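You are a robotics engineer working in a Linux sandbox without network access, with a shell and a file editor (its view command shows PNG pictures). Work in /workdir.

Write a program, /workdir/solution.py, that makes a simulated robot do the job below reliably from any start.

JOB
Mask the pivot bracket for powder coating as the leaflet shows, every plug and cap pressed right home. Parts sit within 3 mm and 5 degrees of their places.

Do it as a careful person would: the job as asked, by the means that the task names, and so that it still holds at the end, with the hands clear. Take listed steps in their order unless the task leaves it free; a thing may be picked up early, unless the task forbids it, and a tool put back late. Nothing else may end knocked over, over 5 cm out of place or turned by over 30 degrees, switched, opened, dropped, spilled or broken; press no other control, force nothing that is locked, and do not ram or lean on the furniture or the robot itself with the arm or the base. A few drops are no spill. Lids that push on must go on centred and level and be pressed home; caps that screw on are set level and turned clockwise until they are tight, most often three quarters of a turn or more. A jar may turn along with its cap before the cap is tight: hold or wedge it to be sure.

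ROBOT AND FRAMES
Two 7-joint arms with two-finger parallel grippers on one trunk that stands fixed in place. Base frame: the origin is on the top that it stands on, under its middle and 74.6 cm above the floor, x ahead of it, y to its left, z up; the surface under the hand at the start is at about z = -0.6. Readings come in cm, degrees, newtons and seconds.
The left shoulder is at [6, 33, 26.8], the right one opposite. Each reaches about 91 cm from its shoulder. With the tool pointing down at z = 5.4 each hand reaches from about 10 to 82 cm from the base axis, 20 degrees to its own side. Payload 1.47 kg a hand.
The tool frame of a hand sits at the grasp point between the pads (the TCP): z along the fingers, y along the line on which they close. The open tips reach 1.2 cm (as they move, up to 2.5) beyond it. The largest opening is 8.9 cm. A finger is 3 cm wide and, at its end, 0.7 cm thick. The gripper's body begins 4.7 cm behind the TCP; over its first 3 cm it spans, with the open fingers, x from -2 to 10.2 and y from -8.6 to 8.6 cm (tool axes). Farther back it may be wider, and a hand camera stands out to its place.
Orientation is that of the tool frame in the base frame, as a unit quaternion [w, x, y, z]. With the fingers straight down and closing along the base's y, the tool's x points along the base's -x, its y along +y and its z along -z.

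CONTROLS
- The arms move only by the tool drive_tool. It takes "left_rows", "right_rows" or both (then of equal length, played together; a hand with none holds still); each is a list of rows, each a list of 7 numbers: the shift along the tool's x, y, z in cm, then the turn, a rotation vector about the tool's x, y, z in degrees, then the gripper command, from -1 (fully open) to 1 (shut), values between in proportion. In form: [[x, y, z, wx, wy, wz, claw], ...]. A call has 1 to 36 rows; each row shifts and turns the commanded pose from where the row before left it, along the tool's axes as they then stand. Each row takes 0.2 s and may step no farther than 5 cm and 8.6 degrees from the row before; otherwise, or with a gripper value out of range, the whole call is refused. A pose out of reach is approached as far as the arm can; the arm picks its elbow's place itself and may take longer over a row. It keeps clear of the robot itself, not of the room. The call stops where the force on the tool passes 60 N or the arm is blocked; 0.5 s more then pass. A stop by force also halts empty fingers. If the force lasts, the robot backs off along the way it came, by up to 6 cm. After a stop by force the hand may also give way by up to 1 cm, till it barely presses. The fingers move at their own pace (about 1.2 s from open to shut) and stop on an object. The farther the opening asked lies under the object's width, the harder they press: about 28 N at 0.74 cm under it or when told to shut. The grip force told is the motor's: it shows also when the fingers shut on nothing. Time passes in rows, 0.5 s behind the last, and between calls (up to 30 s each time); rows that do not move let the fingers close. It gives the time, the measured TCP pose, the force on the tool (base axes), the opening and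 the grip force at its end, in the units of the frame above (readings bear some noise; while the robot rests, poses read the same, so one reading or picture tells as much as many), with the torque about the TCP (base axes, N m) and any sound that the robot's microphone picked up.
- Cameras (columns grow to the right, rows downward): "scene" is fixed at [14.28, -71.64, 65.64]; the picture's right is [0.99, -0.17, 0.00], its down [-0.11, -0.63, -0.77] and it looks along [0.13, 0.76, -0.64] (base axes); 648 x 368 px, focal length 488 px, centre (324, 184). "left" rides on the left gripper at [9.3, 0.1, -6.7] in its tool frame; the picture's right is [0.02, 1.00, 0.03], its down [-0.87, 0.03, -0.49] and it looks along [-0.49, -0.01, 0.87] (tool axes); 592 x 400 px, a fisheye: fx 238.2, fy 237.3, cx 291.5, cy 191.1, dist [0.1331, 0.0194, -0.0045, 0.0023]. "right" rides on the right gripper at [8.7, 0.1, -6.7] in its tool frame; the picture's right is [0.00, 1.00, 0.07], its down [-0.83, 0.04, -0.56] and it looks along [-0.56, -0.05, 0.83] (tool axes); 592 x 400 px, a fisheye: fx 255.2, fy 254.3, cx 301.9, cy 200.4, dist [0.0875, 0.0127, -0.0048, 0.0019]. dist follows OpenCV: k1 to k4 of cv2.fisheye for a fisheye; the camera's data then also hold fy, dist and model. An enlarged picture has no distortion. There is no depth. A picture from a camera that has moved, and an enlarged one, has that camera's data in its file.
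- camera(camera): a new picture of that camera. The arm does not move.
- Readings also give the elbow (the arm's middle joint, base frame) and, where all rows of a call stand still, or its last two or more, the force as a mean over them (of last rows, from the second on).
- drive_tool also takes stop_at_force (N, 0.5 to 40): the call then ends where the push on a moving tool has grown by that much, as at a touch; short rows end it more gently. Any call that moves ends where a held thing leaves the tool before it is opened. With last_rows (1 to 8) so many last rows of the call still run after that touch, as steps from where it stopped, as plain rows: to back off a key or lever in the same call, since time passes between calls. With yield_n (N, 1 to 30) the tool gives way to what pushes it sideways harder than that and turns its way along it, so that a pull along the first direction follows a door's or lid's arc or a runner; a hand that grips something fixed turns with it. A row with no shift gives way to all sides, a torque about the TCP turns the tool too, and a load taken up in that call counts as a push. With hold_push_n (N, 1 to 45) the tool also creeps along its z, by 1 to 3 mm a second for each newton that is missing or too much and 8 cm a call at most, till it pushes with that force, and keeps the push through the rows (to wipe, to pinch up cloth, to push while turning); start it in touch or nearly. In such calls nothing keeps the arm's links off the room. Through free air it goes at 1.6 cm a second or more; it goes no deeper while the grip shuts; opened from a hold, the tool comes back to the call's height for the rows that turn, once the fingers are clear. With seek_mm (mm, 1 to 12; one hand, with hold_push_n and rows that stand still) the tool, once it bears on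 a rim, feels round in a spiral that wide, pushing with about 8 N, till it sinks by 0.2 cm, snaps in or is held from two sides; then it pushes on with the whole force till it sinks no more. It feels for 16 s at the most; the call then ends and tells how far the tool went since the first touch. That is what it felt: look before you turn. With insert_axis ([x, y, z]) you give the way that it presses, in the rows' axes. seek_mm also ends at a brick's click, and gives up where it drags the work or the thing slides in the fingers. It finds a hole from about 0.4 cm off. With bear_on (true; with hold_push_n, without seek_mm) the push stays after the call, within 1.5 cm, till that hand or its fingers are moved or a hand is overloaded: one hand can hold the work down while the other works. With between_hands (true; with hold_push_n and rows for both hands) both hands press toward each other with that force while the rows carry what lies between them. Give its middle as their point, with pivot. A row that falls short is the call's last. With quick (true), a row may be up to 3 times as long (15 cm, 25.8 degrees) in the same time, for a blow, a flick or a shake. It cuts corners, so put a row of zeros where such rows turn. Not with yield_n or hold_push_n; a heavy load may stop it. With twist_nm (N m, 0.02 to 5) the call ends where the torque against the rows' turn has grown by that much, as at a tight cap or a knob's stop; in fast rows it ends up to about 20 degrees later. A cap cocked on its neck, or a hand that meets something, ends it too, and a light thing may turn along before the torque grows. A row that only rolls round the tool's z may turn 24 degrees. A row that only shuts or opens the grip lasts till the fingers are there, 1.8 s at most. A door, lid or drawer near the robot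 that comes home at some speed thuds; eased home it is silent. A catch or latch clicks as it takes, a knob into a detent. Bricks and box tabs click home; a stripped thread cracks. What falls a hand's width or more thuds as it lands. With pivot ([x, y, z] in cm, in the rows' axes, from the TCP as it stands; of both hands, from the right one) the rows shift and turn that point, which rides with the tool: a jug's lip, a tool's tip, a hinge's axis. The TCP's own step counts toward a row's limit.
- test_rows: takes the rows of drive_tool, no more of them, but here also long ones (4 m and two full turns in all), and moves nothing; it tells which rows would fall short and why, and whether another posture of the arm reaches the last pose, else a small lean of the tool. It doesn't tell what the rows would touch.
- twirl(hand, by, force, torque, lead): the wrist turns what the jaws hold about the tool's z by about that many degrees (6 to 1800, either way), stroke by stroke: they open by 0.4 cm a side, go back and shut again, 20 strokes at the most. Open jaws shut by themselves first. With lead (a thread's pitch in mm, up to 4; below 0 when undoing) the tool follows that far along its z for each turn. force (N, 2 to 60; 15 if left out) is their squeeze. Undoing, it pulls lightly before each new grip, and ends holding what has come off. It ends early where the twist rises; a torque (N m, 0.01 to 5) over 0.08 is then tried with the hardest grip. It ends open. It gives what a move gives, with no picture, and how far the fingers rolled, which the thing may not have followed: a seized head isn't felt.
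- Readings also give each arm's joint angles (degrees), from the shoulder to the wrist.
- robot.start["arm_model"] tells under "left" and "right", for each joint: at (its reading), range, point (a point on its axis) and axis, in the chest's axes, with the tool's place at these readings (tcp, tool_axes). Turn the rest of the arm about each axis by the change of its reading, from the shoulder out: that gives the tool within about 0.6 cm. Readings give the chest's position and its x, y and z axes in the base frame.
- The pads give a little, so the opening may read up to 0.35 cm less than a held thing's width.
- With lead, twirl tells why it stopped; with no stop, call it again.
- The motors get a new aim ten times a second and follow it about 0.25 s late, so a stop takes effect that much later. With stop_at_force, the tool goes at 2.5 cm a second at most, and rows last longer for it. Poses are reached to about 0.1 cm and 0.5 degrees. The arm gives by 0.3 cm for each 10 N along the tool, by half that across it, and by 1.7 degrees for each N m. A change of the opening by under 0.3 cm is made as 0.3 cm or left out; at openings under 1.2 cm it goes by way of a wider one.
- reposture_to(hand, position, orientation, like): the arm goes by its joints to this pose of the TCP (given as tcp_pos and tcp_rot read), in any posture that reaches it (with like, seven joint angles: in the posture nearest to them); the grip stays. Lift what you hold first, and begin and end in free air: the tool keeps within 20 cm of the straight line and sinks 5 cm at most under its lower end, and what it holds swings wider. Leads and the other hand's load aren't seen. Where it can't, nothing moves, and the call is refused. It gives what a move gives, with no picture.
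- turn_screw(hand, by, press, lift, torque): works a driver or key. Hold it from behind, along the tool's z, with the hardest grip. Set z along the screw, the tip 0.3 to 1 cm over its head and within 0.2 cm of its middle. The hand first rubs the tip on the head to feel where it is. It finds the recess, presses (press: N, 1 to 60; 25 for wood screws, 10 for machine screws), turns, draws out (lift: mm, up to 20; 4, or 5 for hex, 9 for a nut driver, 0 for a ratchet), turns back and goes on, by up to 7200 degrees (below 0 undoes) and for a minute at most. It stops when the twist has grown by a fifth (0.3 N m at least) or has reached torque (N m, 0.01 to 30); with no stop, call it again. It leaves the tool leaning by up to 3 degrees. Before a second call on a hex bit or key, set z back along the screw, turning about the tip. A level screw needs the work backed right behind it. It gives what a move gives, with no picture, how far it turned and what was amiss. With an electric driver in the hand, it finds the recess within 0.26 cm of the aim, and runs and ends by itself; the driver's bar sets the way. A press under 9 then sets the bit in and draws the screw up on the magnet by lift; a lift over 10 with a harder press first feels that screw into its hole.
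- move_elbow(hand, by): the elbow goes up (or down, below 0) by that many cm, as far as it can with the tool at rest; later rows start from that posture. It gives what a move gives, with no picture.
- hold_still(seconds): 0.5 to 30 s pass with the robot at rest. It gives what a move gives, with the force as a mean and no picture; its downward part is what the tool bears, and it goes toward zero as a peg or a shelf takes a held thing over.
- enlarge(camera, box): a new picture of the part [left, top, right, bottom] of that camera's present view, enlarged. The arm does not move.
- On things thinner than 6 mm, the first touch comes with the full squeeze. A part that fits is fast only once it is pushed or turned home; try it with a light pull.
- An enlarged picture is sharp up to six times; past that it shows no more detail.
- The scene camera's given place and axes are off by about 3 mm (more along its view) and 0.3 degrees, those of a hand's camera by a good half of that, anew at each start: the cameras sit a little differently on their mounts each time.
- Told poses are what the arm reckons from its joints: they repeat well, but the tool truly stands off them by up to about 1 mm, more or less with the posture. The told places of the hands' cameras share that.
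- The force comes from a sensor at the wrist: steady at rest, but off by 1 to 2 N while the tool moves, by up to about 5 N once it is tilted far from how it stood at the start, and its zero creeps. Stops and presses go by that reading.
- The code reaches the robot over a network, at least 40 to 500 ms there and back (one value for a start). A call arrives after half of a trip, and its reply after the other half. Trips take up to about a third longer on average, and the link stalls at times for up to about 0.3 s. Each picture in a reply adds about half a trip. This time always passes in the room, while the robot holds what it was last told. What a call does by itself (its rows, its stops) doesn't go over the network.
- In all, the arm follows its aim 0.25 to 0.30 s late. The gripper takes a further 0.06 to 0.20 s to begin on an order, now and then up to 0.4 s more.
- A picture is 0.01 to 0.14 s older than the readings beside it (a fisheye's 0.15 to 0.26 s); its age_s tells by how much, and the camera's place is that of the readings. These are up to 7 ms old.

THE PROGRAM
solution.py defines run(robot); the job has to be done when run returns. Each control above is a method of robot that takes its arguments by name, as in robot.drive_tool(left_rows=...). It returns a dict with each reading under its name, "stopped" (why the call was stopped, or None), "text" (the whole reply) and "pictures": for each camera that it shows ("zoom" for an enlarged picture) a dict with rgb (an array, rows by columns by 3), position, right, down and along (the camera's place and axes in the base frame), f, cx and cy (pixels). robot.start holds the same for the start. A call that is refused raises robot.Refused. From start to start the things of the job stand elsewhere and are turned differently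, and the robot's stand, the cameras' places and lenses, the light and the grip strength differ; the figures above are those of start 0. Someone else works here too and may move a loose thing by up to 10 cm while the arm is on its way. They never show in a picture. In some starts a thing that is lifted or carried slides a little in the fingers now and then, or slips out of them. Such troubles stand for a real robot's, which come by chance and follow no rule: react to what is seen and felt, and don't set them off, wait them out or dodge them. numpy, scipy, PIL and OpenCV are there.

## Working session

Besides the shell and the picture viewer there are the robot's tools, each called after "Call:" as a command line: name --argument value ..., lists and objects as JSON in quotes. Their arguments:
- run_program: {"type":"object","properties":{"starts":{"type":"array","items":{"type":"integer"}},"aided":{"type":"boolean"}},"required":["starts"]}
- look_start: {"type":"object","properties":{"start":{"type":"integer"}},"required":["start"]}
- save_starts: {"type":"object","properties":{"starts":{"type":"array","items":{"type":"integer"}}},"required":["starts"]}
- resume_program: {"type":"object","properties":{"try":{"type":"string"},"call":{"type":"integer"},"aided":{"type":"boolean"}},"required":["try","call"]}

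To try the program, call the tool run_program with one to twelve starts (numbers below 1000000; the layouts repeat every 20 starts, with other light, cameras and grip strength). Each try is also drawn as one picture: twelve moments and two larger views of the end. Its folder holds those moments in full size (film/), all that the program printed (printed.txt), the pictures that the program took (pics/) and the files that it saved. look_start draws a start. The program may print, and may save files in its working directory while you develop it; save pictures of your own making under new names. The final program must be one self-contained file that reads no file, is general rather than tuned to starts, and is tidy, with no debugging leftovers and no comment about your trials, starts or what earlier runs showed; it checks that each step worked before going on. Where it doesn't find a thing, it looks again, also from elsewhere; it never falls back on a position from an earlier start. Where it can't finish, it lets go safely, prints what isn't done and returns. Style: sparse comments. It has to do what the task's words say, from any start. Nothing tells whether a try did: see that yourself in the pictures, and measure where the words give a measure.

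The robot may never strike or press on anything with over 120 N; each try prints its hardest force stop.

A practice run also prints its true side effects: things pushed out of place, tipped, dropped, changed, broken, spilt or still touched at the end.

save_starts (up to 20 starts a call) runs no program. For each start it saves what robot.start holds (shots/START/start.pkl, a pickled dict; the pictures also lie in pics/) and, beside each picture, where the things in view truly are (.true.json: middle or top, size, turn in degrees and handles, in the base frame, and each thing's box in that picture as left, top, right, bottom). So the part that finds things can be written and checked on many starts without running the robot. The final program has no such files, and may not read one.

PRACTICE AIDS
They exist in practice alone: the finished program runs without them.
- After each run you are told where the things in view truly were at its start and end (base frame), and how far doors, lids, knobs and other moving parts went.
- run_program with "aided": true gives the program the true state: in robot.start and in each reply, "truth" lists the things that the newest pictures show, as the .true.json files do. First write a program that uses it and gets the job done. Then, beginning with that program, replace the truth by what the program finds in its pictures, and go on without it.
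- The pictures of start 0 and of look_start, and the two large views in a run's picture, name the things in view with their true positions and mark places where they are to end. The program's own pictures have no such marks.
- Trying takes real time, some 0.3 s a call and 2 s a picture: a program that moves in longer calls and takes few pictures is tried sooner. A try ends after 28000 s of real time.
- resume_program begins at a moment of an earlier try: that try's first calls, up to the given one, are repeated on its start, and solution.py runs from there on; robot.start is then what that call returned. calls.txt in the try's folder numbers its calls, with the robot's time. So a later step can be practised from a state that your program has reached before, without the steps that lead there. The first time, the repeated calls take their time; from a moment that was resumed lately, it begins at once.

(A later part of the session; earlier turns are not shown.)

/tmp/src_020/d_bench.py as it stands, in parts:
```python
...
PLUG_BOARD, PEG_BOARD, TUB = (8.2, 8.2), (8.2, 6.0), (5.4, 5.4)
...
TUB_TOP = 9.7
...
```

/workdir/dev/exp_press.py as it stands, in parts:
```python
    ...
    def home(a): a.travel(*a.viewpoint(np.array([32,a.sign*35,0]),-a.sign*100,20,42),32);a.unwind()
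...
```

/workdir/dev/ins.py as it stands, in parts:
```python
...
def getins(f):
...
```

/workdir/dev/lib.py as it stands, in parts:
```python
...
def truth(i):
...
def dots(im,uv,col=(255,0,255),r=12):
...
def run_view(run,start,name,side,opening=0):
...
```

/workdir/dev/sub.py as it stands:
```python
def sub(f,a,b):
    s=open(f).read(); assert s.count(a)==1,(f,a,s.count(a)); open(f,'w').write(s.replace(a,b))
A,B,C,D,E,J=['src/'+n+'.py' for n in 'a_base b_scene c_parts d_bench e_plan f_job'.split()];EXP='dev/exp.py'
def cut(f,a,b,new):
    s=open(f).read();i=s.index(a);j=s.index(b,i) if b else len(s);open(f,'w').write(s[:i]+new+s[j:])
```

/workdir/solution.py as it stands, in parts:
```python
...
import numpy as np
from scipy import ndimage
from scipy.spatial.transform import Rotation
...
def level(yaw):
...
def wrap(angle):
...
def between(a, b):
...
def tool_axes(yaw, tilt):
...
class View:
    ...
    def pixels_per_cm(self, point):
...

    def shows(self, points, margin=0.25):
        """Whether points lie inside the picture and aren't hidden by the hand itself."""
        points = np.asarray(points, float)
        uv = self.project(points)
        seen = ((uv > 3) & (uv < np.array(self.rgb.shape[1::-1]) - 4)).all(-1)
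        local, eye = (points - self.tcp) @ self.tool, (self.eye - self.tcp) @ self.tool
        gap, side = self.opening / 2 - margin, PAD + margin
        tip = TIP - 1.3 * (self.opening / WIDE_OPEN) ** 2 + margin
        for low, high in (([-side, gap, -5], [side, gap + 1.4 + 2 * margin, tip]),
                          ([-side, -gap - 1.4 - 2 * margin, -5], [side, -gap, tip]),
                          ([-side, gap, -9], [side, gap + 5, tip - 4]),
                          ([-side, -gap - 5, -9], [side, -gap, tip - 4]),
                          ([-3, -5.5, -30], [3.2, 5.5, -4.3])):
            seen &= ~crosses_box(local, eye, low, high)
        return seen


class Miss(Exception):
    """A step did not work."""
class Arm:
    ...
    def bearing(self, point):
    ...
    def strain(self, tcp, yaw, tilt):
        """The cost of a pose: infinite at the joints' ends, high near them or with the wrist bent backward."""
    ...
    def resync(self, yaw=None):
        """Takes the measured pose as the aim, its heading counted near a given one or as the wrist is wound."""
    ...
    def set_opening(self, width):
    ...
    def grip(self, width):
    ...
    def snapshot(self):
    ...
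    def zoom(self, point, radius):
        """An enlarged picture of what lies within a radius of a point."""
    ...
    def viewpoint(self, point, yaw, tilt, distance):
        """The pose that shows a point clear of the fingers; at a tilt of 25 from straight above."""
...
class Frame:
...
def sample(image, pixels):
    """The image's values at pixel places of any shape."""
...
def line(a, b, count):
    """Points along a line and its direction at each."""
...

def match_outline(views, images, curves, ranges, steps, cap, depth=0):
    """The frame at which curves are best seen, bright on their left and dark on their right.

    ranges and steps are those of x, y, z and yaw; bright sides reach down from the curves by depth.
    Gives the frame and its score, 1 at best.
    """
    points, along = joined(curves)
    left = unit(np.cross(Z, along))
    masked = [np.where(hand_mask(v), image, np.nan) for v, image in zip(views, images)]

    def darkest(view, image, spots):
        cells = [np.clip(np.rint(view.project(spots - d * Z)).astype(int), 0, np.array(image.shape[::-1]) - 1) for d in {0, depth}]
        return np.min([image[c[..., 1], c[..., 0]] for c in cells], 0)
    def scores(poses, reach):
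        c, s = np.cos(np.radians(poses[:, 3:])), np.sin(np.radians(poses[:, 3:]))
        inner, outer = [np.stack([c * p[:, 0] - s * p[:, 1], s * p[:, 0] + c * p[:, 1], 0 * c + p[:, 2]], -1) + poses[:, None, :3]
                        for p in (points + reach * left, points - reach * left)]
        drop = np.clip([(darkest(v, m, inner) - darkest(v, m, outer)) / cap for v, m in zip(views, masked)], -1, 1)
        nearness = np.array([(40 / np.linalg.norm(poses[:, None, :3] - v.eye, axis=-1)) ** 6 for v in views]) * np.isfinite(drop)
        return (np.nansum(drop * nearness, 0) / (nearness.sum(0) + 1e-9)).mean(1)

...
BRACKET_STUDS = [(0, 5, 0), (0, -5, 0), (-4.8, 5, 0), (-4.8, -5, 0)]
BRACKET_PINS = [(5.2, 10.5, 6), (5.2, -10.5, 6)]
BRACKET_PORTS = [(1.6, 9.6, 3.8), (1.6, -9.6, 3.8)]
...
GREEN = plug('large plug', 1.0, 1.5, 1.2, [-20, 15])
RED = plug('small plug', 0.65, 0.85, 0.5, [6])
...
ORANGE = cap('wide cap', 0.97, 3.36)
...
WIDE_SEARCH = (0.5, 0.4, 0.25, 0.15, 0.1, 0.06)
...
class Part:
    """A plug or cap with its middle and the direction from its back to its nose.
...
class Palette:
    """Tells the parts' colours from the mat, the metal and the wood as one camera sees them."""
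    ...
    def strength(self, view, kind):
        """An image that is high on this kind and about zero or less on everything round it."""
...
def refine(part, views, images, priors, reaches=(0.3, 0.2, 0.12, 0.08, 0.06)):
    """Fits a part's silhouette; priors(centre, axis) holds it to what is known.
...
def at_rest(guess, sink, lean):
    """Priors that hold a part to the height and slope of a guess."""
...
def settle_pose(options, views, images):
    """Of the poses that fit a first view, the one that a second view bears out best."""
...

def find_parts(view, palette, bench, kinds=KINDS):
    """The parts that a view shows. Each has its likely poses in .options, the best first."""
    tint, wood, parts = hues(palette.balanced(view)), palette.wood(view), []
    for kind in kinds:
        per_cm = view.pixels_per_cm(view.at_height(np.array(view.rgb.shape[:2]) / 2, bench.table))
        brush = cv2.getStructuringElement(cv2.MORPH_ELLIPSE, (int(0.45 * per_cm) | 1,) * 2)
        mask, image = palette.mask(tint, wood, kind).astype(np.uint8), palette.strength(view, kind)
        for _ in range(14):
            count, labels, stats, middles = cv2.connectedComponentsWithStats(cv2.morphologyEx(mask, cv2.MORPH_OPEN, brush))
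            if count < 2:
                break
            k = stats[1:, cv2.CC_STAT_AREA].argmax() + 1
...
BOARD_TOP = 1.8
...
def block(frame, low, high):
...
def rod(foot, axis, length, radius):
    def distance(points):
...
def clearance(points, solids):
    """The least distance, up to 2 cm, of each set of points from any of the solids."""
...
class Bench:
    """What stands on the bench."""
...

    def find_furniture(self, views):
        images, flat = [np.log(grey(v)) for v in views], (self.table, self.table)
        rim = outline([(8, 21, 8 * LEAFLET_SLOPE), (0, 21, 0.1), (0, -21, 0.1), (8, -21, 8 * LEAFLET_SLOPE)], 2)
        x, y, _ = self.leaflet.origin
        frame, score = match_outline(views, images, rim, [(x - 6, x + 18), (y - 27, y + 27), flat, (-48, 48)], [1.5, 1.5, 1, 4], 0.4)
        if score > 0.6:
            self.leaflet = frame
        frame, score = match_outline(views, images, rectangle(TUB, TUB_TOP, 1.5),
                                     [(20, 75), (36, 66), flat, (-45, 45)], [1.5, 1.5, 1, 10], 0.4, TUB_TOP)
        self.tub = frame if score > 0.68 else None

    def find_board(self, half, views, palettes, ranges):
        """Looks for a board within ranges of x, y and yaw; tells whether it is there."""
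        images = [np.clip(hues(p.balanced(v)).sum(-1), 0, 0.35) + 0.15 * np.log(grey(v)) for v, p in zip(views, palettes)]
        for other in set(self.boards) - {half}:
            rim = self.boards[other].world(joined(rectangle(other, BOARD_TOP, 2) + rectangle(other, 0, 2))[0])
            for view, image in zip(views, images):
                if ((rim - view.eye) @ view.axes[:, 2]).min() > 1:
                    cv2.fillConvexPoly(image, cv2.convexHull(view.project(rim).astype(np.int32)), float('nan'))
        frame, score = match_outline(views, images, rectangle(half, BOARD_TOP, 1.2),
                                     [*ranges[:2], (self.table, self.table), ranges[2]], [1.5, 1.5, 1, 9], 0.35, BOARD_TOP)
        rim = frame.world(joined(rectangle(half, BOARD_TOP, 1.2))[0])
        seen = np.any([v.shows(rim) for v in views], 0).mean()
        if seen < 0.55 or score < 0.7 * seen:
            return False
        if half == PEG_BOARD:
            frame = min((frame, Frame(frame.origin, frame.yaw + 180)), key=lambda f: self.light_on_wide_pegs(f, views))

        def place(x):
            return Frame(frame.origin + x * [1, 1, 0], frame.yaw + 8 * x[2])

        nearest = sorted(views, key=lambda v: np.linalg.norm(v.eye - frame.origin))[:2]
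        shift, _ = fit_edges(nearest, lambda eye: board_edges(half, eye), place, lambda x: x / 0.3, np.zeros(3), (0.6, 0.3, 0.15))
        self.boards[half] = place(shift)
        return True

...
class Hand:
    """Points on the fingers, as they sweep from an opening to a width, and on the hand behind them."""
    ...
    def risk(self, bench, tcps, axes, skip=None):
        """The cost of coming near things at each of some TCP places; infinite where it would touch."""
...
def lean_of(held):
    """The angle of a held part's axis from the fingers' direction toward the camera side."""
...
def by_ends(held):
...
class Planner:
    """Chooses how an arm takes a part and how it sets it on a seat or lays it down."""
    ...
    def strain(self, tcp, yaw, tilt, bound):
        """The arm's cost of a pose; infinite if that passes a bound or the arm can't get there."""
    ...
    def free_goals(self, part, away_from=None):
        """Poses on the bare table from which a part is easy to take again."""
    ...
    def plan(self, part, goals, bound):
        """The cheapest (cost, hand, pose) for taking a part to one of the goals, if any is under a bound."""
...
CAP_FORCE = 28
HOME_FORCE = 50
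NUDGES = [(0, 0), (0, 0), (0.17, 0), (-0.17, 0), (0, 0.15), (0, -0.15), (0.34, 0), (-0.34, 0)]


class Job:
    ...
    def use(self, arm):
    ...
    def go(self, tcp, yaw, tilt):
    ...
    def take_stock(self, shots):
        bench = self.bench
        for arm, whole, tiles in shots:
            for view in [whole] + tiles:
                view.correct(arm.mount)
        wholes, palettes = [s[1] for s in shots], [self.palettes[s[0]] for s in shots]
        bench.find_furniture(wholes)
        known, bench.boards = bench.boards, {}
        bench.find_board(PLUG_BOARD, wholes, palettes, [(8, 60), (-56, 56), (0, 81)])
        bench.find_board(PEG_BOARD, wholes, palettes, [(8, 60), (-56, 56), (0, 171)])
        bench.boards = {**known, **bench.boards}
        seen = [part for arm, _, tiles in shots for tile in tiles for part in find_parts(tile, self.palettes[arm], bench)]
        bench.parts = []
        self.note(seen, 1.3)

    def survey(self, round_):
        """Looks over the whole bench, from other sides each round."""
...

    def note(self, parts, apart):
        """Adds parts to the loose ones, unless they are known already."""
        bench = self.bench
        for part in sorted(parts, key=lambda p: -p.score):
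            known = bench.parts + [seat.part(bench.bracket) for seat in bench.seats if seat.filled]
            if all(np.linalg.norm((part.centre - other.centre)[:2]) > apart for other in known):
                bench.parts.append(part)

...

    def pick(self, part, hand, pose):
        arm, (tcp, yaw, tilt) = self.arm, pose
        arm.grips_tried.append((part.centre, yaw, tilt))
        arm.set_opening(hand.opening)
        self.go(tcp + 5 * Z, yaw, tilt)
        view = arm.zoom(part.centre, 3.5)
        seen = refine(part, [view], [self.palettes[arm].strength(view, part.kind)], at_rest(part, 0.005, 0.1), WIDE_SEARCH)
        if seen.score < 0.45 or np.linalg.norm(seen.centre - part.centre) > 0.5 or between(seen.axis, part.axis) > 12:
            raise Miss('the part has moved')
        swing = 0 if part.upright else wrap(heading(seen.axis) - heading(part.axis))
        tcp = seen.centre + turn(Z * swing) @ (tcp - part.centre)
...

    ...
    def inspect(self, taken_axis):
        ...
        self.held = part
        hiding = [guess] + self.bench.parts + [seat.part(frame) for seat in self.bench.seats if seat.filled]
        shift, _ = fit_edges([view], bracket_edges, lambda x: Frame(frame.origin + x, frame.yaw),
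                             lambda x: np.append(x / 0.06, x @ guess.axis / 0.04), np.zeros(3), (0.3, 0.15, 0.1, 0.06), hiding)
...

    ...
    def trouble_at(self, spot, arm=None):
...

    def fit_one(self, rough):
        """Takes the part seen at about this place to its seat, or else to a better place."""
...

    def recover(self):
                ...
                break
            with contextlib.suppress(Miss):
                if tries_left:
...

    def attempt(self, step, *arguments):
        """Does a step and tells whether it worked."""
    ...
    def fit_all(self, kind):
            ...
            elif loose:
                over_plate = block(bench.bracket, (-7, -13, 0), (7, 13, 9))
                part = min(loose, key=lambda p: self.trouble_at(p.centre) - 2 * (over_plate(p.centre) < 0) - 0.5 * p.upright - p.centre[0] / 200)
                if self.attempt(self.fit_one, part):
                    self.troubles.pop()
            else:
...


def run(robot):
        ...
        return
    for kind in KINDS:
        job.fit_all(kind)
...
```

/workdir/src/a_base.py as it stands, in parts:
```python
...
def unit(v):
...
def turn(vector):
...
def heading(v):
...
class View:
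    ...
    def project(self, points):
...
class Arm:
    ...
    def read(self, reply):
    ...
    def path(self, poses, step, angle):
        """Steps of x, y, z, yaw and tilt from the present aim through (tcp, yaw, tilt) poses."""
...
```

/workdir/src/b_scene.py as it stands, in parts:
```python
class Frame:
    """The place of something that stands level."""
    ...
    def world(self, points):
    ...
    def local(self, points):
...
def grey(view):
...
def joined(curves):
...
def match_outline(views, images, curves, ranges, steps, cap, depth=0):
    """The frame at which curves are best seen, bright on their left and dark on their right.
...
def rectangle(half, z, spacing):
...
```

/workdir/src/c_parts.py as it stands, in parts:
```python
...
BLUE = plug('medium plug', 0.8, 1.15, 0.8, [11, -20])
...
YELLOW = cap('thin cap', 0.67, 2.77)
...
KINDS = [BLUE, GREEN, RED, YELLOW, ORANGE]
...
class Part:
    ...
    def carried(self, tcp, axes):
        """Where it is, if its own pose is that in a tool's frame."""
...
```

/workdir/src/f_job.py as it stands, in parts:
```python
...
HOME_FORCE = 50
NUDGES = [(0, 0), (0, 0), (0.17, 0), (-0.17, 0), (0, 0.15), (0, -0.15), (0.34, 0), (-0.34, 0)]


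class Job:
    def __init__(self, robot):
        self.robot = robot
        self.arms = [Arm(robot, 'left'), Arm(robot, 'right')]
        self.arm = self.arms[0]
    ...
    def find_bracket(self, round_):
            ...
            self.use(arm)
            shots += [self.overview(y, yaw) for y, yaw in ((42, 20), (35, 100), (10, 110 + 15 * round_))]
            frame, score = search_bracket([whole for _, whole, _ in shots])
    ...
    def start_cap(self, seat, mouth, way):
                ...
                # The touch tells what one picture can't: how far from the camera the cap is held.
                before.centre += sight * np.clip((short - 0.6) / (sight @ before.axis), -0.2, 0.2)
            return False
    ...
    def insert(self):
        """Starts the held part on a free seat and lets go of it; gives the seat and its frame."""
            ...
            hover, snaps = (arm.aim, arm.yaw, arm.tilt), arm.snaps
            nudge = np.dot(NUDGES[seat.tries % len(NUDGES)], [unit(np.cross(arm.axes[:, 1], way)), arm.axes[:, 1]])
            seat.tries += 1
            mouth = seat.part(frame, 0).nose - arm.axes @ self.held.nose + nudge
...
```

```bash
cd /workdir && cat > dev/rel.py <<'E'
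import sys,re; sys.path.insert(0,'/workdir/dev')
from ins import *
def data(pat):
  out=[]
  for d in sorted(glob.glob('/workdir/runs/'+pat)):
    F=sorted(glob.glob(d+'/ins*.pkl'));I=[(int(f[-8:-4]),f)+getins(f) for f in F]
    if not I: continue
    L=open(d+'/out.txt').read().split('\n');A=[];Bq=[]
    for l in L:
        m=re.match(r'\s*(\d+)\s+PRESSED <(.*?) \[(.*?)\]> true-est \[(.*?)\]',l)
        if m and 'port' not in m[2]:
            fr=[i for i in I if i[0]<=int(m[1])][-1][7];loc=np.r_[np.array(m[3].split(),float),0]
            A.append(loc[:2]);Bq.append(fr.world(loc)+np.array(m[4].split(),float))
    A=np.array(A);Bq=np.array(Bq);a=(A-A.mean(0))@[1,1j];b=(Bq-Bq.mean(0))[:,:2]@[1,1j];yaw=np.degrees(np.angle((b*a.conj()).sum()))
    tf=Frame(Bq.mean(0)-turn(Z*yaw)@np.r_[A.mean(0),0],yaw)
    for t,f,v,b,h,tk,pal,fr,T in I:
        p=h.carried(v.tcp,v.tool)
        if h.kind is BLUE or not T: continue
        loc=fr.local(p.centre);es=tf.world(loc)-p.centre;ep=T['centre']-p.centre
        R=turn(Z*heading(np.cross(Z,v.tool[:,1])))
        nx=[l for l in L if l.strip() and int(l.split()[0])>t+1 and (' push ' in l or 'inspect' in l)][0]
        ok=' push ' in nx and float(re.findall(r'(-?[\d.]+)/',nx)[-1])<(0.72 if h.kind.is_plug else 0.35)
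        out.append(dict(run=d[-11:],t=t,f=f,kind=h.kind,tilt=np.degrees(np.arcsin(v.tool[2,0])),ep=ep@R,es=es@R,ok=ok,first=abs(b.centre[1])<1e-9,tf=tf,R=R))
  return out
if __name__=='__main__':
  O=data(sys.argv[1])
  for k in KINDS[1:]:
    for lo,hi in ((-50,-15),(-15,15),(15,70)):
        e=np.array([o['ep']-o['es'] for o in O if o['kind'] is k and o['first'] and lo<o['tilt']<=hi])
        if len(e): print(k.name,lo,len(e),'mean',e.mean(0),'sd',e.std(0))
  print(' '.join('%s(%d,%d,%d)%s'%(o['run'][-2:],*(100*(o['ep']-o['es'])),'' if o['ok'] else 'X') for o in O if o['kind'] is YELLOW and o['first']))
E
python3 dev/rel.py '02[02]_*'
```

```text
large plug -15 12 mean [ 0.02 -0.02 -0.05] sd [0.08 0.06 0.08]
small plug -50 8 mean [0.01 0.01 0.01] sd [0.04 0.03 0.06]
small plug -15 38 mean [-0.    0.01 -0.01] sd [0.06 0.04 0.06]
small plug 15 13 mean [-0.03 -0.02 -0.04] sd [0.05 0.05 0.08]
thin cap -50 10 mean [-0.07  0.   -0.02] sd [0.07 0.06 0.06]
thin cap -15 37 mean [-0.02  0.01  0.03] sd [0.08 0.04 0.07]
thin cap 15 6 mean [-0.01 -0.01 -0.01] sd [0.04 0.03 0.06]
wide cap -50 3 mean [-0.13  0.03 -0.07] sd [0.07 0.04 0.04]
wide cap -15 19 mean [-0.04  0.02 -0.01] sd [0.04 0.04 0.05]
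wide cap 15 2 mean [-0.07  0.03  0.03] sd [0.   0.09 0.01]
11(-12,-3,-6)X 11(-9,-2,6) 11(-3,-3,5) 11(-6,4,2) 12(0,1,3) 12(12,3,25) 12(-10,1,-7) 12(-7,2,0) 14(-3,2,3) 14(0,0,4) 14(-11,4,-1) 14(-10,0,-3) 15(1,-1,-2) 15(11,4,21) 15(1,7,-2) 15(0,8,-3)X t8(2,1,-1) t8(11,-2,0) t8(-9,3,3)X t8(-2,2,9) t8(-1,-3,5)X t8(6,-1,-6)X t9(8,4,13)X t9(13,-1,1) t9(0,0,2) t9(-6,-2,8)X 16(-4,-6,-4) 16(0,11,3) 16(9,-4,5) 16(0,0,-10) 16(-14,0,-3)X 17(-15,-2,6) 17(14,7,4) 17(5,2,6) 17(-4,1,-3) 18(-9,3,4)X 18(-8,0,6) 18(-8,0,5)X 18(-8,-2,4)X 18(-7,4,5) 19(3,9,-2) 19(0,10,-2) 19(4,-2,-6)X 19(-16,-5,-7)X 19(-16,-8,-14)X 31(-10,1,-6)X 31(-5,-2,0) 31(-3,-5,4) 31(1,-1,0) 35(-11,-4,-3) 35(2,1,3)X 35(-8,-1,-2) 35(5,-1,6)
```

```bash
cd /workdir && cat > /tmp/e.py <<'E'
import sys; sys.path.insert(0,'dev')
from sub import *
cut(J,'NUDGES = ','\n\n\nclass Job','NUDGES = np.array([(0, 0), (0, 0), (1, 0), (-1, 0), (0.5, 0.9), (0.5, -0.9), (2, 0), (-2, 0), (-0.5, 0.9), (-0.5, -0.9)])')
sub(J,'''            nudge = np.dot(NUDGES[seat.tries % len(NUDGES)], [unit(np.cross(arm.axes[:, 1], way)), arm.axes[:, 1]])
''','''            nudges = 0.17 * NUDGES if kind.is_plug else 0.1 * NUDGES + [0.04, 0]
            nudge = nudges[seat.tries % len(NUDGES)] @ [unit(np.cross(arm.axes[:, 1], way)), arm.axes[:, 1]]
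''')
sub(J,'(short - 0.6) / (sight','(short - 0.57) / (sight')
E
python3 /tmp/e.py; cat > /tmp/b.py <<'E'
import sys,os,re; sys.path.insert(0,'/workdir/dev')
from lib import *
ims=[]
for st,tub,tb in ((16,(65.6,55.2,-85),-.33),(17,(56.9,48.2,-69),-.89),(18,(57.78,53.81,-16.9),-.43),(35,(51.7,48,-71),-.79)):
    N=sorted(f[:-4] for f in os.listdir(f'runs/022_start{st}/pics') if f.endswith('left.png') and not f.startswith('000'))[:3]
    V=[run_view('022',st,n,'left',8.88) for n in N];I=[np.log(grey(v)) for v in V]
    f,s=match_outline(V,I,rectangle(TUB,TUB_TOP,1.5),[(20,75),(36,66),(tb,tb),(-45,45)],[1.5,1.5,1,10],.4,TUB_TOP);print(st,f.origin,f.yaw,s)
    im=V[0].rgb.copy();dots(im,V[0].project(f.world(joined(rectangle(TUB,TUB_TOP,1.5))[0])));ims.append(im)
cv2.imwrite('/tmp/m.png',np.vstack([np.hstack(ims[:2]),np.hstack(ims[2:])])[...,::-1])
for i in range(20): print([t['centre'][:2] for t in truth(i)+truth(100+i) if 'tub' in t['name']][:1],end=' ')
E
python3 /tmp/b.py
```

```text
16 [65.75 55.12 -0.33] 5.0 0.61614305531226
17 [56.56 48.38 -0.89] 16.875 0.5914973224561761
18 [57.88 54.   -0.43] -16.25 0.812499997006848
35 [51.88 48.19 -0.79] 19.375 0.9713146590074601
[] [] [] [] [] [] [] [] [] [] [] [] [] [] [] [] [[65.6, 55.2]] [] [] [] 
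```

View /tmp/m.png

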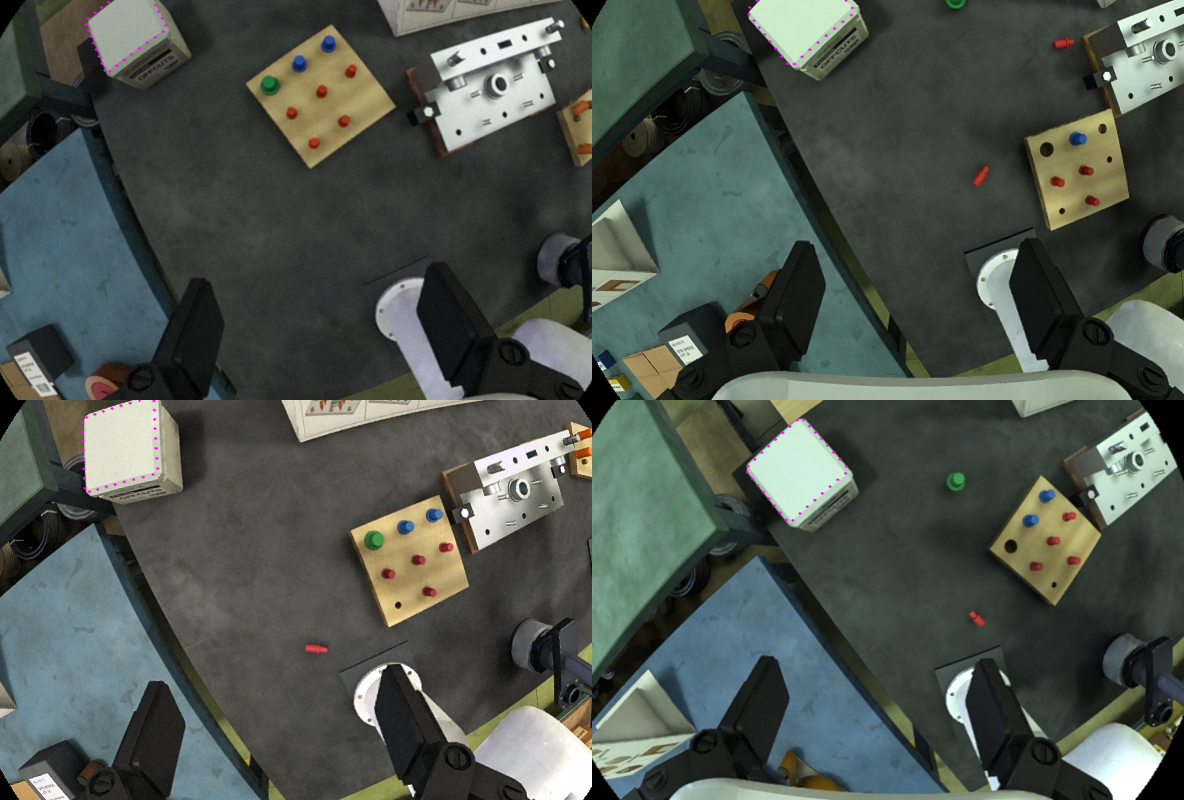

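```bash
cd /workdir && grep -n "NUDGES\|0.57\|(42, 20)" src/f_job.py && sed -i 's/((42, 20), (35, 100)/((42, 50), (35, 100)/' src/f_job.py && grep -n "(42, 50)" src/f_job.py; awk 'length>120' src/*.py | wc -l; awk 'length>130' src/*.py | wc -l; python3 -m pyflakes --version; python3 -m black --version; ls runs | tail -8
```

```text
5:NUDGES = np.array([(0, 0), (0, 0), (1, 0), (-1, 0), (0.5, 0.9), (0.5, -0.9), (2, 0), (-2, 0), (-0.5, 0.9), (-0.5, -0.9)])
75:            shots += [self.overview(y, yaw) for y, yaw in ((42, 20), (35, 100), (10, 110 + 15 * round_))]
266:                before.centre += sight * np.clip((short - 0.57) / (sight @ before.axis), -0.2, 0.2)
279:        for _ in range(len(NUDGES)):
288:            nudges = 0.17 * NUDGES if kind.is_plug else 0.1 * NUDGES + [0.04, 0]
289:            nudge = nudges[seat.tries % len(NUDGES)] @ [unit(np.cross(arm.axes[:, 1], way)), arm.axes[:, 1]]
75:            shots += [self.overview(y, yaw) for y, yaw in ((42, 50), (35, 100), (10, 110 + 15 * round_))]
47
15
020_start8
020_start9
022_start16
022_start17
022_start18
022_start19
022_start31
022_start35
python3.13: No module named pyflakes
python3.13: No module named black
```

```bash
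cd /workdir && awk 'length>120 {print FILENAME":"FNR":"$0}' src/*.py | sed 's/^src\///; s/\.py//' | cut -c1-175
```

```text
a_base:248:                self.resync(min(path, key=lambda p: np.linalg.norm(p[:3] - self.tcp) + between(tool_axes(*p[3:])[:, 1], self.axes[:, 1]))[3])
b_scene:61:        cells = [np.clip(np.rint(view.project(spots - d * Z)).astype(int), 0, np.array(image.shape[::-1]) - 1) for d in {0, depth}]
b_scene:66:        inner, outer = [np.stack([c * p[:, 0] - s * p[:, 1], s * p[:, 0] + c * p[:, 1], 0 * c + p[:, 2]], -1) + poses[:, None, :3]
b_scene:69:        nearness = np.array([(40 / np.linalg.norm(poses[:, None, :3] - v.eye, axis=-1)) ** 6 for v in views]) * np.isfinite(drop)
b_scene:79:        score = np.concatenate([scores(chunk, max(0.8 * steps[0], 0.25)) for chunk in np.array_split(poses, len(poses) // 2000 + 1)])
b_scene:119:    for feet, axis, radius, length in ((BRACKET_STUDS, Z, 0.4, 2.2), (BRACKET_PINS, Z, 0.7, 2.8), (BRACKET_PORTS, X, 1.4, 1.5)):
b_scene:122:            curves += [line(foot + r * side + 0.2 * axis, foot + r * side + (length - 0.4) * axis, 6) for r in (radius, -radius)]
c_parts:173:            found.append((view, points - part.centre, pixels + offset[:, None] * normals, normals, weight, min(1, 40 / per_cm)))
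c_parts:260:            count, labels, stats, middles = cv2.connectedComponentsWithStats(cv2.morphologyEx(mask, cv2.MORPH_OPEN, brush))
c_parts:285:        if all(np.linalg.norm(view.project(part.centre) - view.project(k.centre)) > 0.9 * view.pixels_per_cm(k.centre) for k in kept):
d_bench:13:    feet = [(points, along) for points, along in rectangle(half, 0, 0.8) if np.cross(along[0], Z) @ (eye - points[0]) > 3]
d_bench:84:        frame, score = match_outline(views, images, rim, [(x - 6, x + 18), (y - 27, y + 27), flat, (-48, 48)], [1.5, 1.5, 1, 4], 0.4)
d_bench:93:        images = [np.clip(hues(p.balanced(v)).sum(-1), 0, 0.35) + 0.15 * np.log(grey(v)) for v, p in zip(views, palettes)]
d_bench:100:                                     [*ranges[:2], (self.table, self.table), ranges[2]], [1.5, 1.5, 1, 9], 0.35, BOARD_TOP)
d_bench:112:        shift, _ = fit_edges(nearest, lambda eye: board_edges(half, eye), place, lambda x: x / 0.3, np.zeros(3), (0.6, 0.3, 0.15))
d_bench:123:        return np.mean(np.concatenate([sample(np.log(grey(v)), v.project(tops[v.shows(tops)])) for v in views] + [[5.0]]))
d_bench:158:        solids = [self.leaflet_distance, rod(frame.origin, Z, 1.8, 1.95)] + [rod(foot, Z, 40, 6.2) for foot in self.columns]
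d_bench:167:        for part in [p for p in self.parts if p is not skip] + [s.part(frame) for s in self.seats if s.filled and s is not skip]:
e_plan:35:            room[free] = np.minimum(room[free], clearance(tcps[free, None] + self.body @ axes.T, grounds + others) - 0.6)
e_plan:93:        found = [(heading(axis) - heading(a), tilt) for tilt, a in turned.items() if max(abs(a[2]), abs(axis[2])) < 0.37]
e_plan:97:        found = [(heading(axis), between(axis, -Z) - lean_of(held)), (heading(axis) + 180, -between(axis, -Z) - lean_of(held))]
e_plan:158:                again = (spot + 4 * Z, yaw + 100, 0) if kind is BLUE and not part.upright else (spot + 3.5 * Z - 2 * level(yaw), yaw, 55)
e_plan:165:                    goals.append((extra + 0.2 * cost[k] + abs(aside + 60) / 300, Part(kind, spot + (kind.reach(axis, -Z) + 0.1) * Z, axis), None))
e_plan:172:        options = [(cost + tilt_cost(tilt) + 0.3 * (wrap(yaw - liked) / 90) ** 2 * (seat is not None), yaw, tilt, goal, seat)
e_plan:201:                    tried = sum(np.linalg.norm(spot - part.centre) < 1.5 and abs(wrap(y - yaw)) < 25 and abs(t - tilt) < 18
f_job:5:NUDGES = np.array([(0, 0), (0, 0), (1, 0), (-1, 0), (0.5, 0.9), (0.5, -0.9), (2, 0), (-2, 0), (-0.5, 0.9), (-0.5, -0.9)])
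f_job:81:        self.bench = Bench(self.frames[self.arm], [np.array([0.0, 0, -1])] + [a.shoulder * [1, 1, 0] - Z for a in self.arms])
f_job:83:            self.palettes[arm] = Palette([tile for owner, _, tiles in shots if owner is arm for tile in tiles], self.bench)
f_job:97:        seen = [part for arm, _, tiles in shots for tile in tiles for part in find_parts(tile, self.palettes[arm], bench)]
f_job:106:            shots += [self.overview(y, yaw) for y, yaw in (((40, 100), (10, 110)), ((42, -40), (20, 60), (-4, 140)))[round_ % 2]]
f_job:129:                        cost = abs(yaw - arm.yaw) / 90 + abs(aside * arm.sign + 60) / 200 + abs(tilt - 15) / 25 - 0.5 * (tilt == 25)
f_job:132:                         if hand.risk(bench, p[0][None], tool_axes(*p[1:]))[0] == 0 and planner.strain(*p, 2) < 2), None)
f_job:140:                if not bench.find_board(half, views, [palette] * 2, [(x - 1.5, x + 1.5), (y - 1.5, y + 1.5), (yaw - 9, yaw + 9)]):
f_job:141:                    bench.find_board(half, views + [arm.snapshot()], [palette] * 3, [(x - 12, x + 12), (y - 12, y + 12), (0, 171)])
f_job:145:                if any(np.linalg.norm(view.project(part.centre) - view.project(p.centre)) < 0.6 * view.pixels_per_cm(p.centre) for p in found):
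f_job:148:                    part = settle_pose(part.options, [view, other], [palette.strength(v, part.kind) for v in (view, other)])
f_job:153:        bench.parts = [p for p in bench.parts if not all(v.shows(p.centre + 2 * np.r_[np.eye(3), -np.eye(3)]).all() for v in views)
f_job:164:        seen = refine(part, [view], [self.palettes[arm].strength(view, part.kind)], at_rest(part, 0.005, 0.1), WIDE_SEARCH)
f_job:174:        arm.grip(hand.width - (hand.width if askew else 0.45 if by_ends(held) or part.kind is YELLOW else 0.9 if part.kind.is_plug else 0.6))
f_job:211:                return p.score - 0.5 * np.linalg.norm((arm.axes @ (p.centre - self.held.centre))[:2]) + 0.1 * (p is part)
f_job:227:                             lambda x: np.append(x / 0.06, x @ guess.axis / 0.04), np.zeros(3), (0.3, 0.15, 0.1, 0.06), hiding)
f_job:249:        if seat.kind is BLUE and arm.snaps == snaps and np.isfinite(hand.risk(self.bench, home[None], arm.axes, seat)[0]):
f_job:311:                return np.r_[np.cross(centre - mouth, axis) / 0.03, (axis - guess.axis) / np.radians(3), centre - guess.centre]
f_job:332:            yaws = sorted(arm.bearing(goal) + np.arange(-150, 151, 15), key=lambda yaw: abs(wrap(yaw - frame.yaw + arm.sign * 130)))
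f_job:395:        self.use(min(self.arms, key=lambda a: (reach[a] > 74, abs(reach[a] - 30) - 7 * (a is self.arm) + 22 * self.trouble_at(spot, a))))
f_job:411:                    detour = planner.plan(other, planner.free_goals(other, part.centre), direct[0] - 1 if direct else 18)
f_job:460:                part = min(loose, key=lambda p: self.trouble_at(p.centre) - 2 * (over_plate(p.centre) < 0) - 0.5 * p.upright - p.centre[0] / 200)
```

```bash
cd /workdir && cp -r src /tmp/src_022 && sed -i 's/np\.linalg\.norm/norm/g' src/*.py && cat > /tmp/e.py <<'E'
import sys; sys.path.insert(0,'dev')
from sub import *
sub(A,'from scipy import ndimage','from numpy.linalg import norm\nfrom scipy import ndimage')
sub(A,'''                self.resync(min(path, key=lambda p: norm(p[:3] - self.tcp) + between(tool_axes(*p[3:])[:, 1], self.axes[:, 1]))[3])
''','''                reached = min(path, key=lambda p: norm(p[:3] - self.tcp) + 40 * norm(tool_axes(*p[3:]) - self.axes))
                self.resync(reached[3])
''')
sub(A,'''    def shows(self, points''','''    def spacing(self, a, b):
        """How far apart two points seem, in cm at the second one's distance."""
        return norm(self.project(a) - self.project(b)) / self.pixels_per_cm(b)

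    def shows(self, points''')
sub(B,'''        cells = [np.clip(np.rint(view.project(spots - d * Z)).astype(int), 0, np.array(image.shape[::-1]) - 1) for d in {0, depth}]
''','''        last = np.array(image.shape[::-1]) - 1
        cells = [np.clip(np.rint(view.project(spots - d * Z)).astype(int), 0, last) for d in {0, depth}]
''')
sub(B,'''0 * c + p[:, 2]], -1) + poses[:, None, :3]
                        for p in''','''0 * c + p[:, 2]], -1)
                        + poses[:, None, :3] for p in''')
sub(B,'''        score = np.concatenate([scores(chunk, max(0.8 * steps[0], 0.25)) for chunk in np.array_split(poses, len(poses) // 2000 + 1)])
''','''        chunks = np.array_split(poses, len(poses) // 2000 + 1)
        score = np.concatenate([scores(chunk, max(0.8 * steps[0], 0.25)) for chunk in chunks])
''')
sub(B,'''    for feet, axis, radius, length in ((BRACKET_STUDS, Z, 0.4, 2.2), (BRACKET_PINS, Z, 0.7, 2.8), (BRACKET_PORTS, X, 1.4, 1.5)):
''','''    cylinders = (BRACKET_STUDS, Z, 0.4, 2.2), (BRACKET_PINS, Z, 0.7, 2.8), (BRACKET_PORTS, X, 1.4, 1.5)
    for feet, axis, radius, length in cylinders:
''')
sub(B,'''            curves += [line(foot + r * side + 0.2 * axis, foot + r * side + (length - 0.4) * axis, 6) for r in (radius, -radius)]
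''','''            for flank in (foot + radius * side, foot - radius * side):
                curves.append(line(flank + 0.2 * axis, flank + (length - 0.4) * axis, 6))
''')
sub(C,'''            found.append((view, points - part.centre, pixels + offset[:, None] * normals, normals, weight, min(1, 40 / per_cm)))
''','''            edge = pixels + offset[:, None] * normals
            found.append((view, points - part.centre, edge, normals, weight, min(1, 40 / per_cm)))
''')
sub(C,'''            count, labels, stats, middles = cv2.connectedComponentsWithStats(cv2.morphologyEx(mask, cv2.MORPH_OPEN, brush))
''','''            blobs = cv2.morphologyEx(mask, cv2.MORPH_OPEN, brush)
            count, labels, stats, middles = cv2.connectedComponentsWithStats(blobs)
''')
sub(C,'all(norm(view.project(part.centre) - view.project(k.centre)) > 0.9 * view.pixels_per_cm(k.centre) for k in kept)','all(view.spacing(part.centre, other.centre) > 0.9 for other in kept)')
sub(C,'def find_parts(view, palette, bench, kinds=KINDS):','def find_parts(view, palette, bench):')
sub(C,'    for kind in kinds:','    for kind in KINDS:')
sub(D,'''    feet = [(points, along) for points, along in rectangle(half, 0, 0.8) if np.cross''','''    feet = [(points, along) for points, along in rectangle(half, 0, 0.8)
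            if np.cross''')
sub(D,'''match_outline(views, images, rim, [(x - 6''','''match_outline(views, images, rim,
                                     [(x - 6''')
sub(D,'''0.15 * np.log(grey(v)) for v, p in zip''','''0.15 * np.log(grey(v))
                  for v, p in zip''')
sub(D,'''        frame, score = match_outline(views, images, rectangle(half, BOARD_TOP, 1.2),
                                     [*ranges[:2], (self.table, self.table), ranges[2]], [1.5, 1.5, 1, 9], 0.35, BOARD_TOP)
        rim = frame.world(joined(rectangle(half, BOARD_TOP, 1.2))[0])
''','''        top, ranges = rectangle(half, BOARD_TOP, 1.2), [*ranges[:2], (self.table, self.table), ranges[2]]
        frame, score = match_outline(views, images, top, ranges, [1.5, 1.5, 1, 9], 0.35, BOARD_TOP)
        rim = frame.world(joined(top)[0])
''')
sub(D,'lambda x: x / 0.3, np.zeros(3), (0.6','lambda x: x / 0.3,\n                             np.zeros(3), (0.6')
sub(D,'''        return np.mean(np.concatenate([sample(np.log(grey(v)), v.project(tops[v.shows(tops)])) for v in views] + [[5.0]]))
''','''        lights = [sample(np.log(grey(v)), v.project(tops[v.shows(tops)])) for v in views]
        return np.mean(np.concatenate(lights + [[5.0]]))
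''')
sub(D,'''1.8, 1.95)] + [rod(foot''','''1.8, 1.95)]
        solids += [rod(foot''')
sub(D,'''        for part in [p for p in self.parts if p is not skip] + [s.part(frame) for s in self.seats if s.filled and s is not skip]:
''','''        for part in self.all_parts(skip):
''')
sub(D,'''    def find_furniture(self''','''    def all_parts(self, skip=None):
        """The loose and the seated parts, without one part or seat."""
        seated = [seat.part(self.bracket) for seat in self.seats if seat.filled and seat is not skip]
        return [part for part in self.parts if part is not skip] + seated

    def note(self, parts, apart):
        """Adds parts to the loose ones, unless they are known already."""
        for part in sorted(parts, key=lambda p: -p.score):
            if all(norm((part.centre - other.centre)[:2]) > apart for other in self.all_parts()):
                self.parts.append(part)

    def find_furniture(self''')
sub(E,'''            room[free] = np.minimum(room[free], clearance(tcps[free, None] + self.body @ axes.T, grounds + others) - 0.6)
''','''            body = tcps[free, None] + self.body @ axes.T
            room[free] = np.minimum(room[free], clearance(body, grounds + others) - 0.6)
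''')
sub(E,'for tilt, a in turned.items() if max','for tilt, a in turned.items()\n                 if max')
sub(E,'lean_of(held)), (heading(axis) + 180','lean_of(held)),\n                 (heading(axis) + 180')
sub(E,'''                again = (spot + 4 * Z, yaw + 100, 0) if kind is BLUE and not part.upright else (spot + 3.5 * Z - 2 * level(yaw), yaw, 55)
''','''                if kind is BLUE and not part.upright:
                    again = spot + 4 * Z, yaw + 100, 0
                else:
                    again = spot + 3.5 * Z - 2 * level(yaw), yaw, 55
''')
sub(E,'''                    goals.append((extra + 0.2 * cost[k] + abs(aside + 60) / 300, Part(kind, spot + (kind.reach(axis, -Z) + 0.1) * Z, axis), None))
''','''                    laid = Part(kind, spot + (kind.reach(axis, -Z) + 0.1) * Z, axis)
                    goals.append((extra + 0.2 * cost[k] + abs(aside + 60) / 300, laid, None))
''')
sub(E,'** 2 * (seat is not None), yaw','** 2 * bool(seat), yaw')
sub(J,'(0.5, -0.9), (2, 0), (-2, 0), (-0.5','(0.5, -0.9),\n                   (2, 0), (-2, 0), (-0.5')
sub(J,'''HOME_FORCE = 50
''','''HOME_FORCE = 50
SQUEEZE = {BLUE: 0.9, GREEN: 0.9, RED: 0.9, YELLOW: 0.45, ORANGE: 0.6}
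SURVEYS = [[(40, 100), (10, 110)], [(42, -40), (20, 60), (-4, 140)]]
''')
sub(J,'''        self.bench = Bench(self.frames[self.arm], [np.array([0.0, 0, -1])] + [a.shoulder * [1, 1, 0] - Z for a in self.arms])
''','''        self.bench = Bench(self.frames[self.arm], [-Z] + [arm.shoulder * [1, 1, 0] - Z for arm in self.arms])
''')
sub(J,'''            self.palettes[arm] = Palette([tile for owner, _, tiles in shots if owner is arm for tile in tiles], self.bench)
''','''            own = [tile for owner, _, tiles in shots if owner is arm for tile in tiles]
            self.palettes[arm] = Palette(own, self.bench)
''')
sub(J,'''        seen = [part for arm, _, tiles in shots for tile in tiles for part in find_parts(tile, self.palettes[arm], bench)]
        bench.parts = []
        self.note(seen, 1.3)
''','''        bench.parts = []
        bench.note([part for arm, _, tiles in shots for tile in tiles
                    for part in find_parts(tile, self.palettes[arm], bench)], 1.3)
''')
sub(J,'in (((40, 100), (10, 110)), ((42, -40), (20, 60), (-4, 140)))[round_ % 2]]','in SURVEYS[round_ % 2]]')
cut(J,'    def note(self, parts, apart):','    def pick(self','''    def close_view(self, spot, other=None):
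        """A picture of a spot from nearby; from another side than an earlier view, if one is given."""
        arm, bench, poses = self.arm, self.bench, []
        for aside in range(-150, 151, 30):
            for tilt in (25, 10, -5, -20, 50):
                yaw = arm.bearing(spot) + aside
                if not other or between(tool_axes(yaw, tilt - 25)[:, 2], spot - other.eye) > 22:
                    cost = abs(yaw - arm.yaw) / 90 + abs(aside * arm.sign + 60) / 200 + abs(tilt - 15) / 25
                    poses.append((cost - 0.5 * (tilt == 25), arm.viewpoint(spot, yaw, tilt, 25)))
        arm.set_opening(3)
        planner, hand = Planner(arm, bench), Hand(0, 3)
        for _, (tcp, yaw, tilt) in sorted(poses, key=lambda p: p[0]):
            if hand.risk(bench, tcp[None], tool_axes(yaw, tilt))[0] == 0 and planner.strain(tcp, yaw, tilt, 2) < 2:
                self.go(tcp, yaw, tilt)
                return arm.zoom(spot, 12)
        raise Miss('there is no viewpoint')

    def look_closely(self, spot):
        """Places the parts and boards round a spot from two viewpoints."""
        bench, palette = self.bench, self.palettes[self.arm]
        views = [self.close_view(spot)]
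        views.append(self.close_view(spot, views[0]))
        for half, frame in list(bench.boards.items()):
            (x, y, _), yaw = frame.origin, frame.yaw
            near = [(x - 1.5, x + 1.5), (y - 1.5, y + 1.5), (yaw - 9, yaw + 9)]
            far = [(x - 12, x + 12), (y - 12, y + 12), (0, 171)]
            in_view = (np.abs(frame.local(spot)[:2]) - half).max() < 3
            if in_view and not bench.find_board(half, views, [palette] * 2, near):
                bench.find_board(half, views + [self.arm.snapshot()], [palette] * 3, far)
        found = []
        for view, other in (views, views[::-1]):
            for part in find_parts(view, palette, bench):
                if any(view.spacing(part.centre, p.centre) < 0.6 for p in found):
                    continue
                if other.shows(part.centre):
                    images = [palette.strength(v, part.kind) for v in (view, other)]
                    part = settle_pose(part.options, [view, other], images)
                else:
                    part.score = 0.41
                if part.score > 0.4:
                    found.append(part)

        def outdated(part):
            surroundings = part.centre + 2 * np.r_[np.eye(3), -np.eye(3)]
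            return (all(view.shows(surroundings).all() for view in views) or norm(part.centre - spot) < 3
                    or any(norm((part.centre - new.centre)[:2]) < 1.2 for new in found))

        bench.parts = [part for part in bench.parts if not outdated(part)]
        bench.note(found, 1.0)

''')
sub(J,'''        seen = refine(part, [view], [self.palettes[arm].strength(view, part.kind)], at_rest(part, 0.005, 0.1), WIDE_SEARCH)
''','''        image = self.palettes[arm].strength(view, part.kind)
        seen = refine(part, [view], [image], at_rest(part, 0.005, 0.1), WIDE_SEARCH)
''')
sub(J,'arm.grip(hand.width - (hand.width if askew else 0.45 if by_ends(held) or part.kind is YELLOW else 0.9 if part.kind.is_plug else 0.6))','arm.grip(0 if askew else hand.width - (0.45 if by_ends(held) else SQUEEZE[part.kind]))')
sub(J,'''        hiding = [guess] + self.bench.parts + [seat.part(frame) for seat in self.bench.seats if seat.filled]
''','')
sub(J,'''0.04), np.zeros(3), (0.3, 0.15, 0.1, 0.06), hiding)''','''0.04),
                             np.zeros(3), (0.3, 0.15, 0.1, 0.06), [guess] + self.bench.all_parts())''')
sub(J,'''        if seat.kind is BLUE and arm.snaps == snaps and np.isfinite(hand.risk(self.bench, home[None], arm.axes, seat)[0]):
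''','''        has_room = np.isfinite(hand.risk(self.bench, home[None], arm.axes, seat)[0])
        if seat.kind is BLUE and arm.snaps == snaps and has_room:
''')
sub(J,'''/ 0.03, (axis - guess.axis) / np.radians(3), centre - guess.centre]''','''/ 0.03, (axis - guess.axis) / np.radians(3),
                             centre - guess.centre]''')
sub(J,'''            yaws = sorted(arm.bearing(goal) + np.arange(-150, 151, 15), key=lambda yaw: abs(wrap(yaw - frame.yaw + arm.sign * 130)))
''','''            liked = frame.yaw - arm.sign * 130
            yaws = sorted(arm.bearing(goal) + np.arange(-150, 151, 15), key=lambda yaw: abs(wrap(yaw - liked)))
''')
sub(J,'''        reach = {arm: norm((spot - arm.shoulder)[:2]) for arm in self.arms}
        self.use(min(self.arms, key=lambda a: (reach[a] > 74, abs(reach[a] - 30) - 7 * (a is self.arm) + 22 * self.trouble_at(spot, a))))
''','''
        def effort(arm):
            reach = norm((spot - arm.shoulder)[:2])
            return reach > 74, abs(reach - 30) - 7 * (arm is self.arm) + 22 * self.trouble_at(spot, arm)

        self.use(min(self.arms, key=effort))
''')
sub(J,'''                    detour = planner.plan(other, planner.free_goals(other, part.centre), direct[0] - 1 if direct else 18)
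''','''                    goals = planner.free_goals(other, part.centre)
                    detour = planner.plan(other, goals, direct[0] - 1 if direct else 18)
''')
sub(J,'''                over_plate = block(bench.bracket, (-7, -13, 0), (7, 13, 9))
                part = min(loose, key=lambda p: self.trouble_at(p.centre) - 2 * (over_plate(p.centre) < 0) - 0.5 * p.upright - p.centre[0] / 200)
                if self.attempt(self.fit_one, part):
''','''                if self.attempt(self.fit_one, max(loose, key=self.urgency)):
''')
sub(J,'''    def fit_one(self''','''    def urgency(self, part):
        """Parts that have fallen on the bracket come first, those that gave trouble last."""
        on_bracket = block(self.bench.bracket, (-7, -13, 0), (7, 13, 9))(part.centre) < 0
        return 2 * on_bracket + 0.5 * part.upright + part.centre[0] / 200 - self.trouble_at(part.centre)

    def fit_one(self''')
s=open(J).read().replace('contextlib.suppress(Miss)','contextlib.suppress(Miss, self.robot.Refused)');open(J,'w').write(s)
for f in (A,B,C,D,E,J):
    s=open(f).read().strip('\n');open(f,'w').write(s+('\n' if f==J else '\n\n\n'))
E
python3 /tmp/e.py; awk 'length>120 {print FILENAME":"FNR":"$0}' src/*.py; cat src/*.py > solution.py; wc -l solution.py; cat > dev/lint.py <<'E'
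import ast,builtins,re,symtable
s=open('/workdir/solution.py').read();t=ast.parse(s)
top=symtable.symtable(s,'s','exec');G={x.get_name() for x in top.get_symbols() if x.is_assigned() or x.is_imported()}|set(dir(builtins))
def walk(tb):
    for x in tb.get_symbols():
        if x.is_global() and x.get_name() not in G: print('undefined',x.get_name(),tb.get_name())
    for c in tb.get_children(): walk(c)
walk(top)
for n in ast.walk(t):
    if isinstance(n,(ast.FunctionDef,ast.ClassDef)) and len(re.findall(r'\b'+n.name+r'\b',s))<2: print('unused',n.name)
    if isinstance(n,ast.FunctionDef):
        st={x.id for x in ast.walk(n) if isinstance(x,ast.Name) and isinstance(x.ctx,ast.Store)}|{a.arg for a in n.args.args};ld={x.id for x in ast.walk(n) if isinstance(x,ast.Name) and isinstance(x.ctx,ast.Load)}
        for v in st-ld-{'_','self'}: print('unused var',v,n.name)
        for v in st&(G-set(dir(builtins))): print('shadows',v,n.name)
for g in G-set(dir(builtins)):
    if len(re.findall(r'\b'+g+r'\b',s))<2: print('unused global',g)
E
python3 dev/lint.py; python3 /tmp/a.py | head -3; grep -n "#" solution.py
```

```text
1819 solution.py
shadows cap match_outline
shadows x robust_step
shadows x fit_edges
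shadows x calibrate
shadows y rectangle
shadows x rectangle
shadows x refine
unused run
shadows y squashed
shadows y read
shadows x read
shadows y unwind
shadows x unwind
shadows x residuals
shadows x misses
shadows x place
shadows x priors
shadows y find_furniture
shadows x find_furniture
shadows y board_tops
shadows x board_tops
shadows y grounds
shadows x grounds
shadows y __init__
shadows y free_goals
shadows x free_goals
shadows y picks
shadows y overview
shadows x overview
shadows y find_bracket
shadows y survey
shadows y look_closely
shadows x look_closely
shadows x moved
shadows x misses
shadows x place
shadows y rim
unused global run
large plug 15 0 free 9.4 t0>0 [44. 44.] rise 14 h -63 | free 3.3 t20>-14 [48. 34.] rise -19 h -118 | direct 1.6
large plug 15 120 free 3.7 t0>0 [44. 44.] rise 14 h -63 | free 3.3 t20>-14 [48. 34.] rise -19 h -118 | direct 1.6
large plug 15 240 free 3.4 t0>34 [44. 44.] rise -19 h -63 | direct 1.5
464:# The bracket's frame: on the plate under the middle boss, x toward the wall.
1521:        # The bright plate bleeds into the outline of a part in the fingers' shade.
1596:                # The touch tells what one picture can't: how far from the camera the cap is held.
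```

```bash
cd /workdir && cat > /tmp/e.py <<'E'
import sys; sys.path.insert(0,'dev')
from sub import *
sub(B,'steps, cap, depth=0','steps, full, depth=0')
sub(B,')) / cap for v, m',')) / full for v, m')
sub(B,'Gives the frame and its score, 1 at best.','Gives the frame and its score, which is 1 where the contrast is full all along.')
E
python3 /tmp/e.py; awk 'length>120 {print FILENAME":"FNR":"$0}' src/*.py; cat src/*.py dev/exp.py > solution.py; python3 -c "import ast;ast.parse(open('solution.py').read())"
```

```text
(no output)
```

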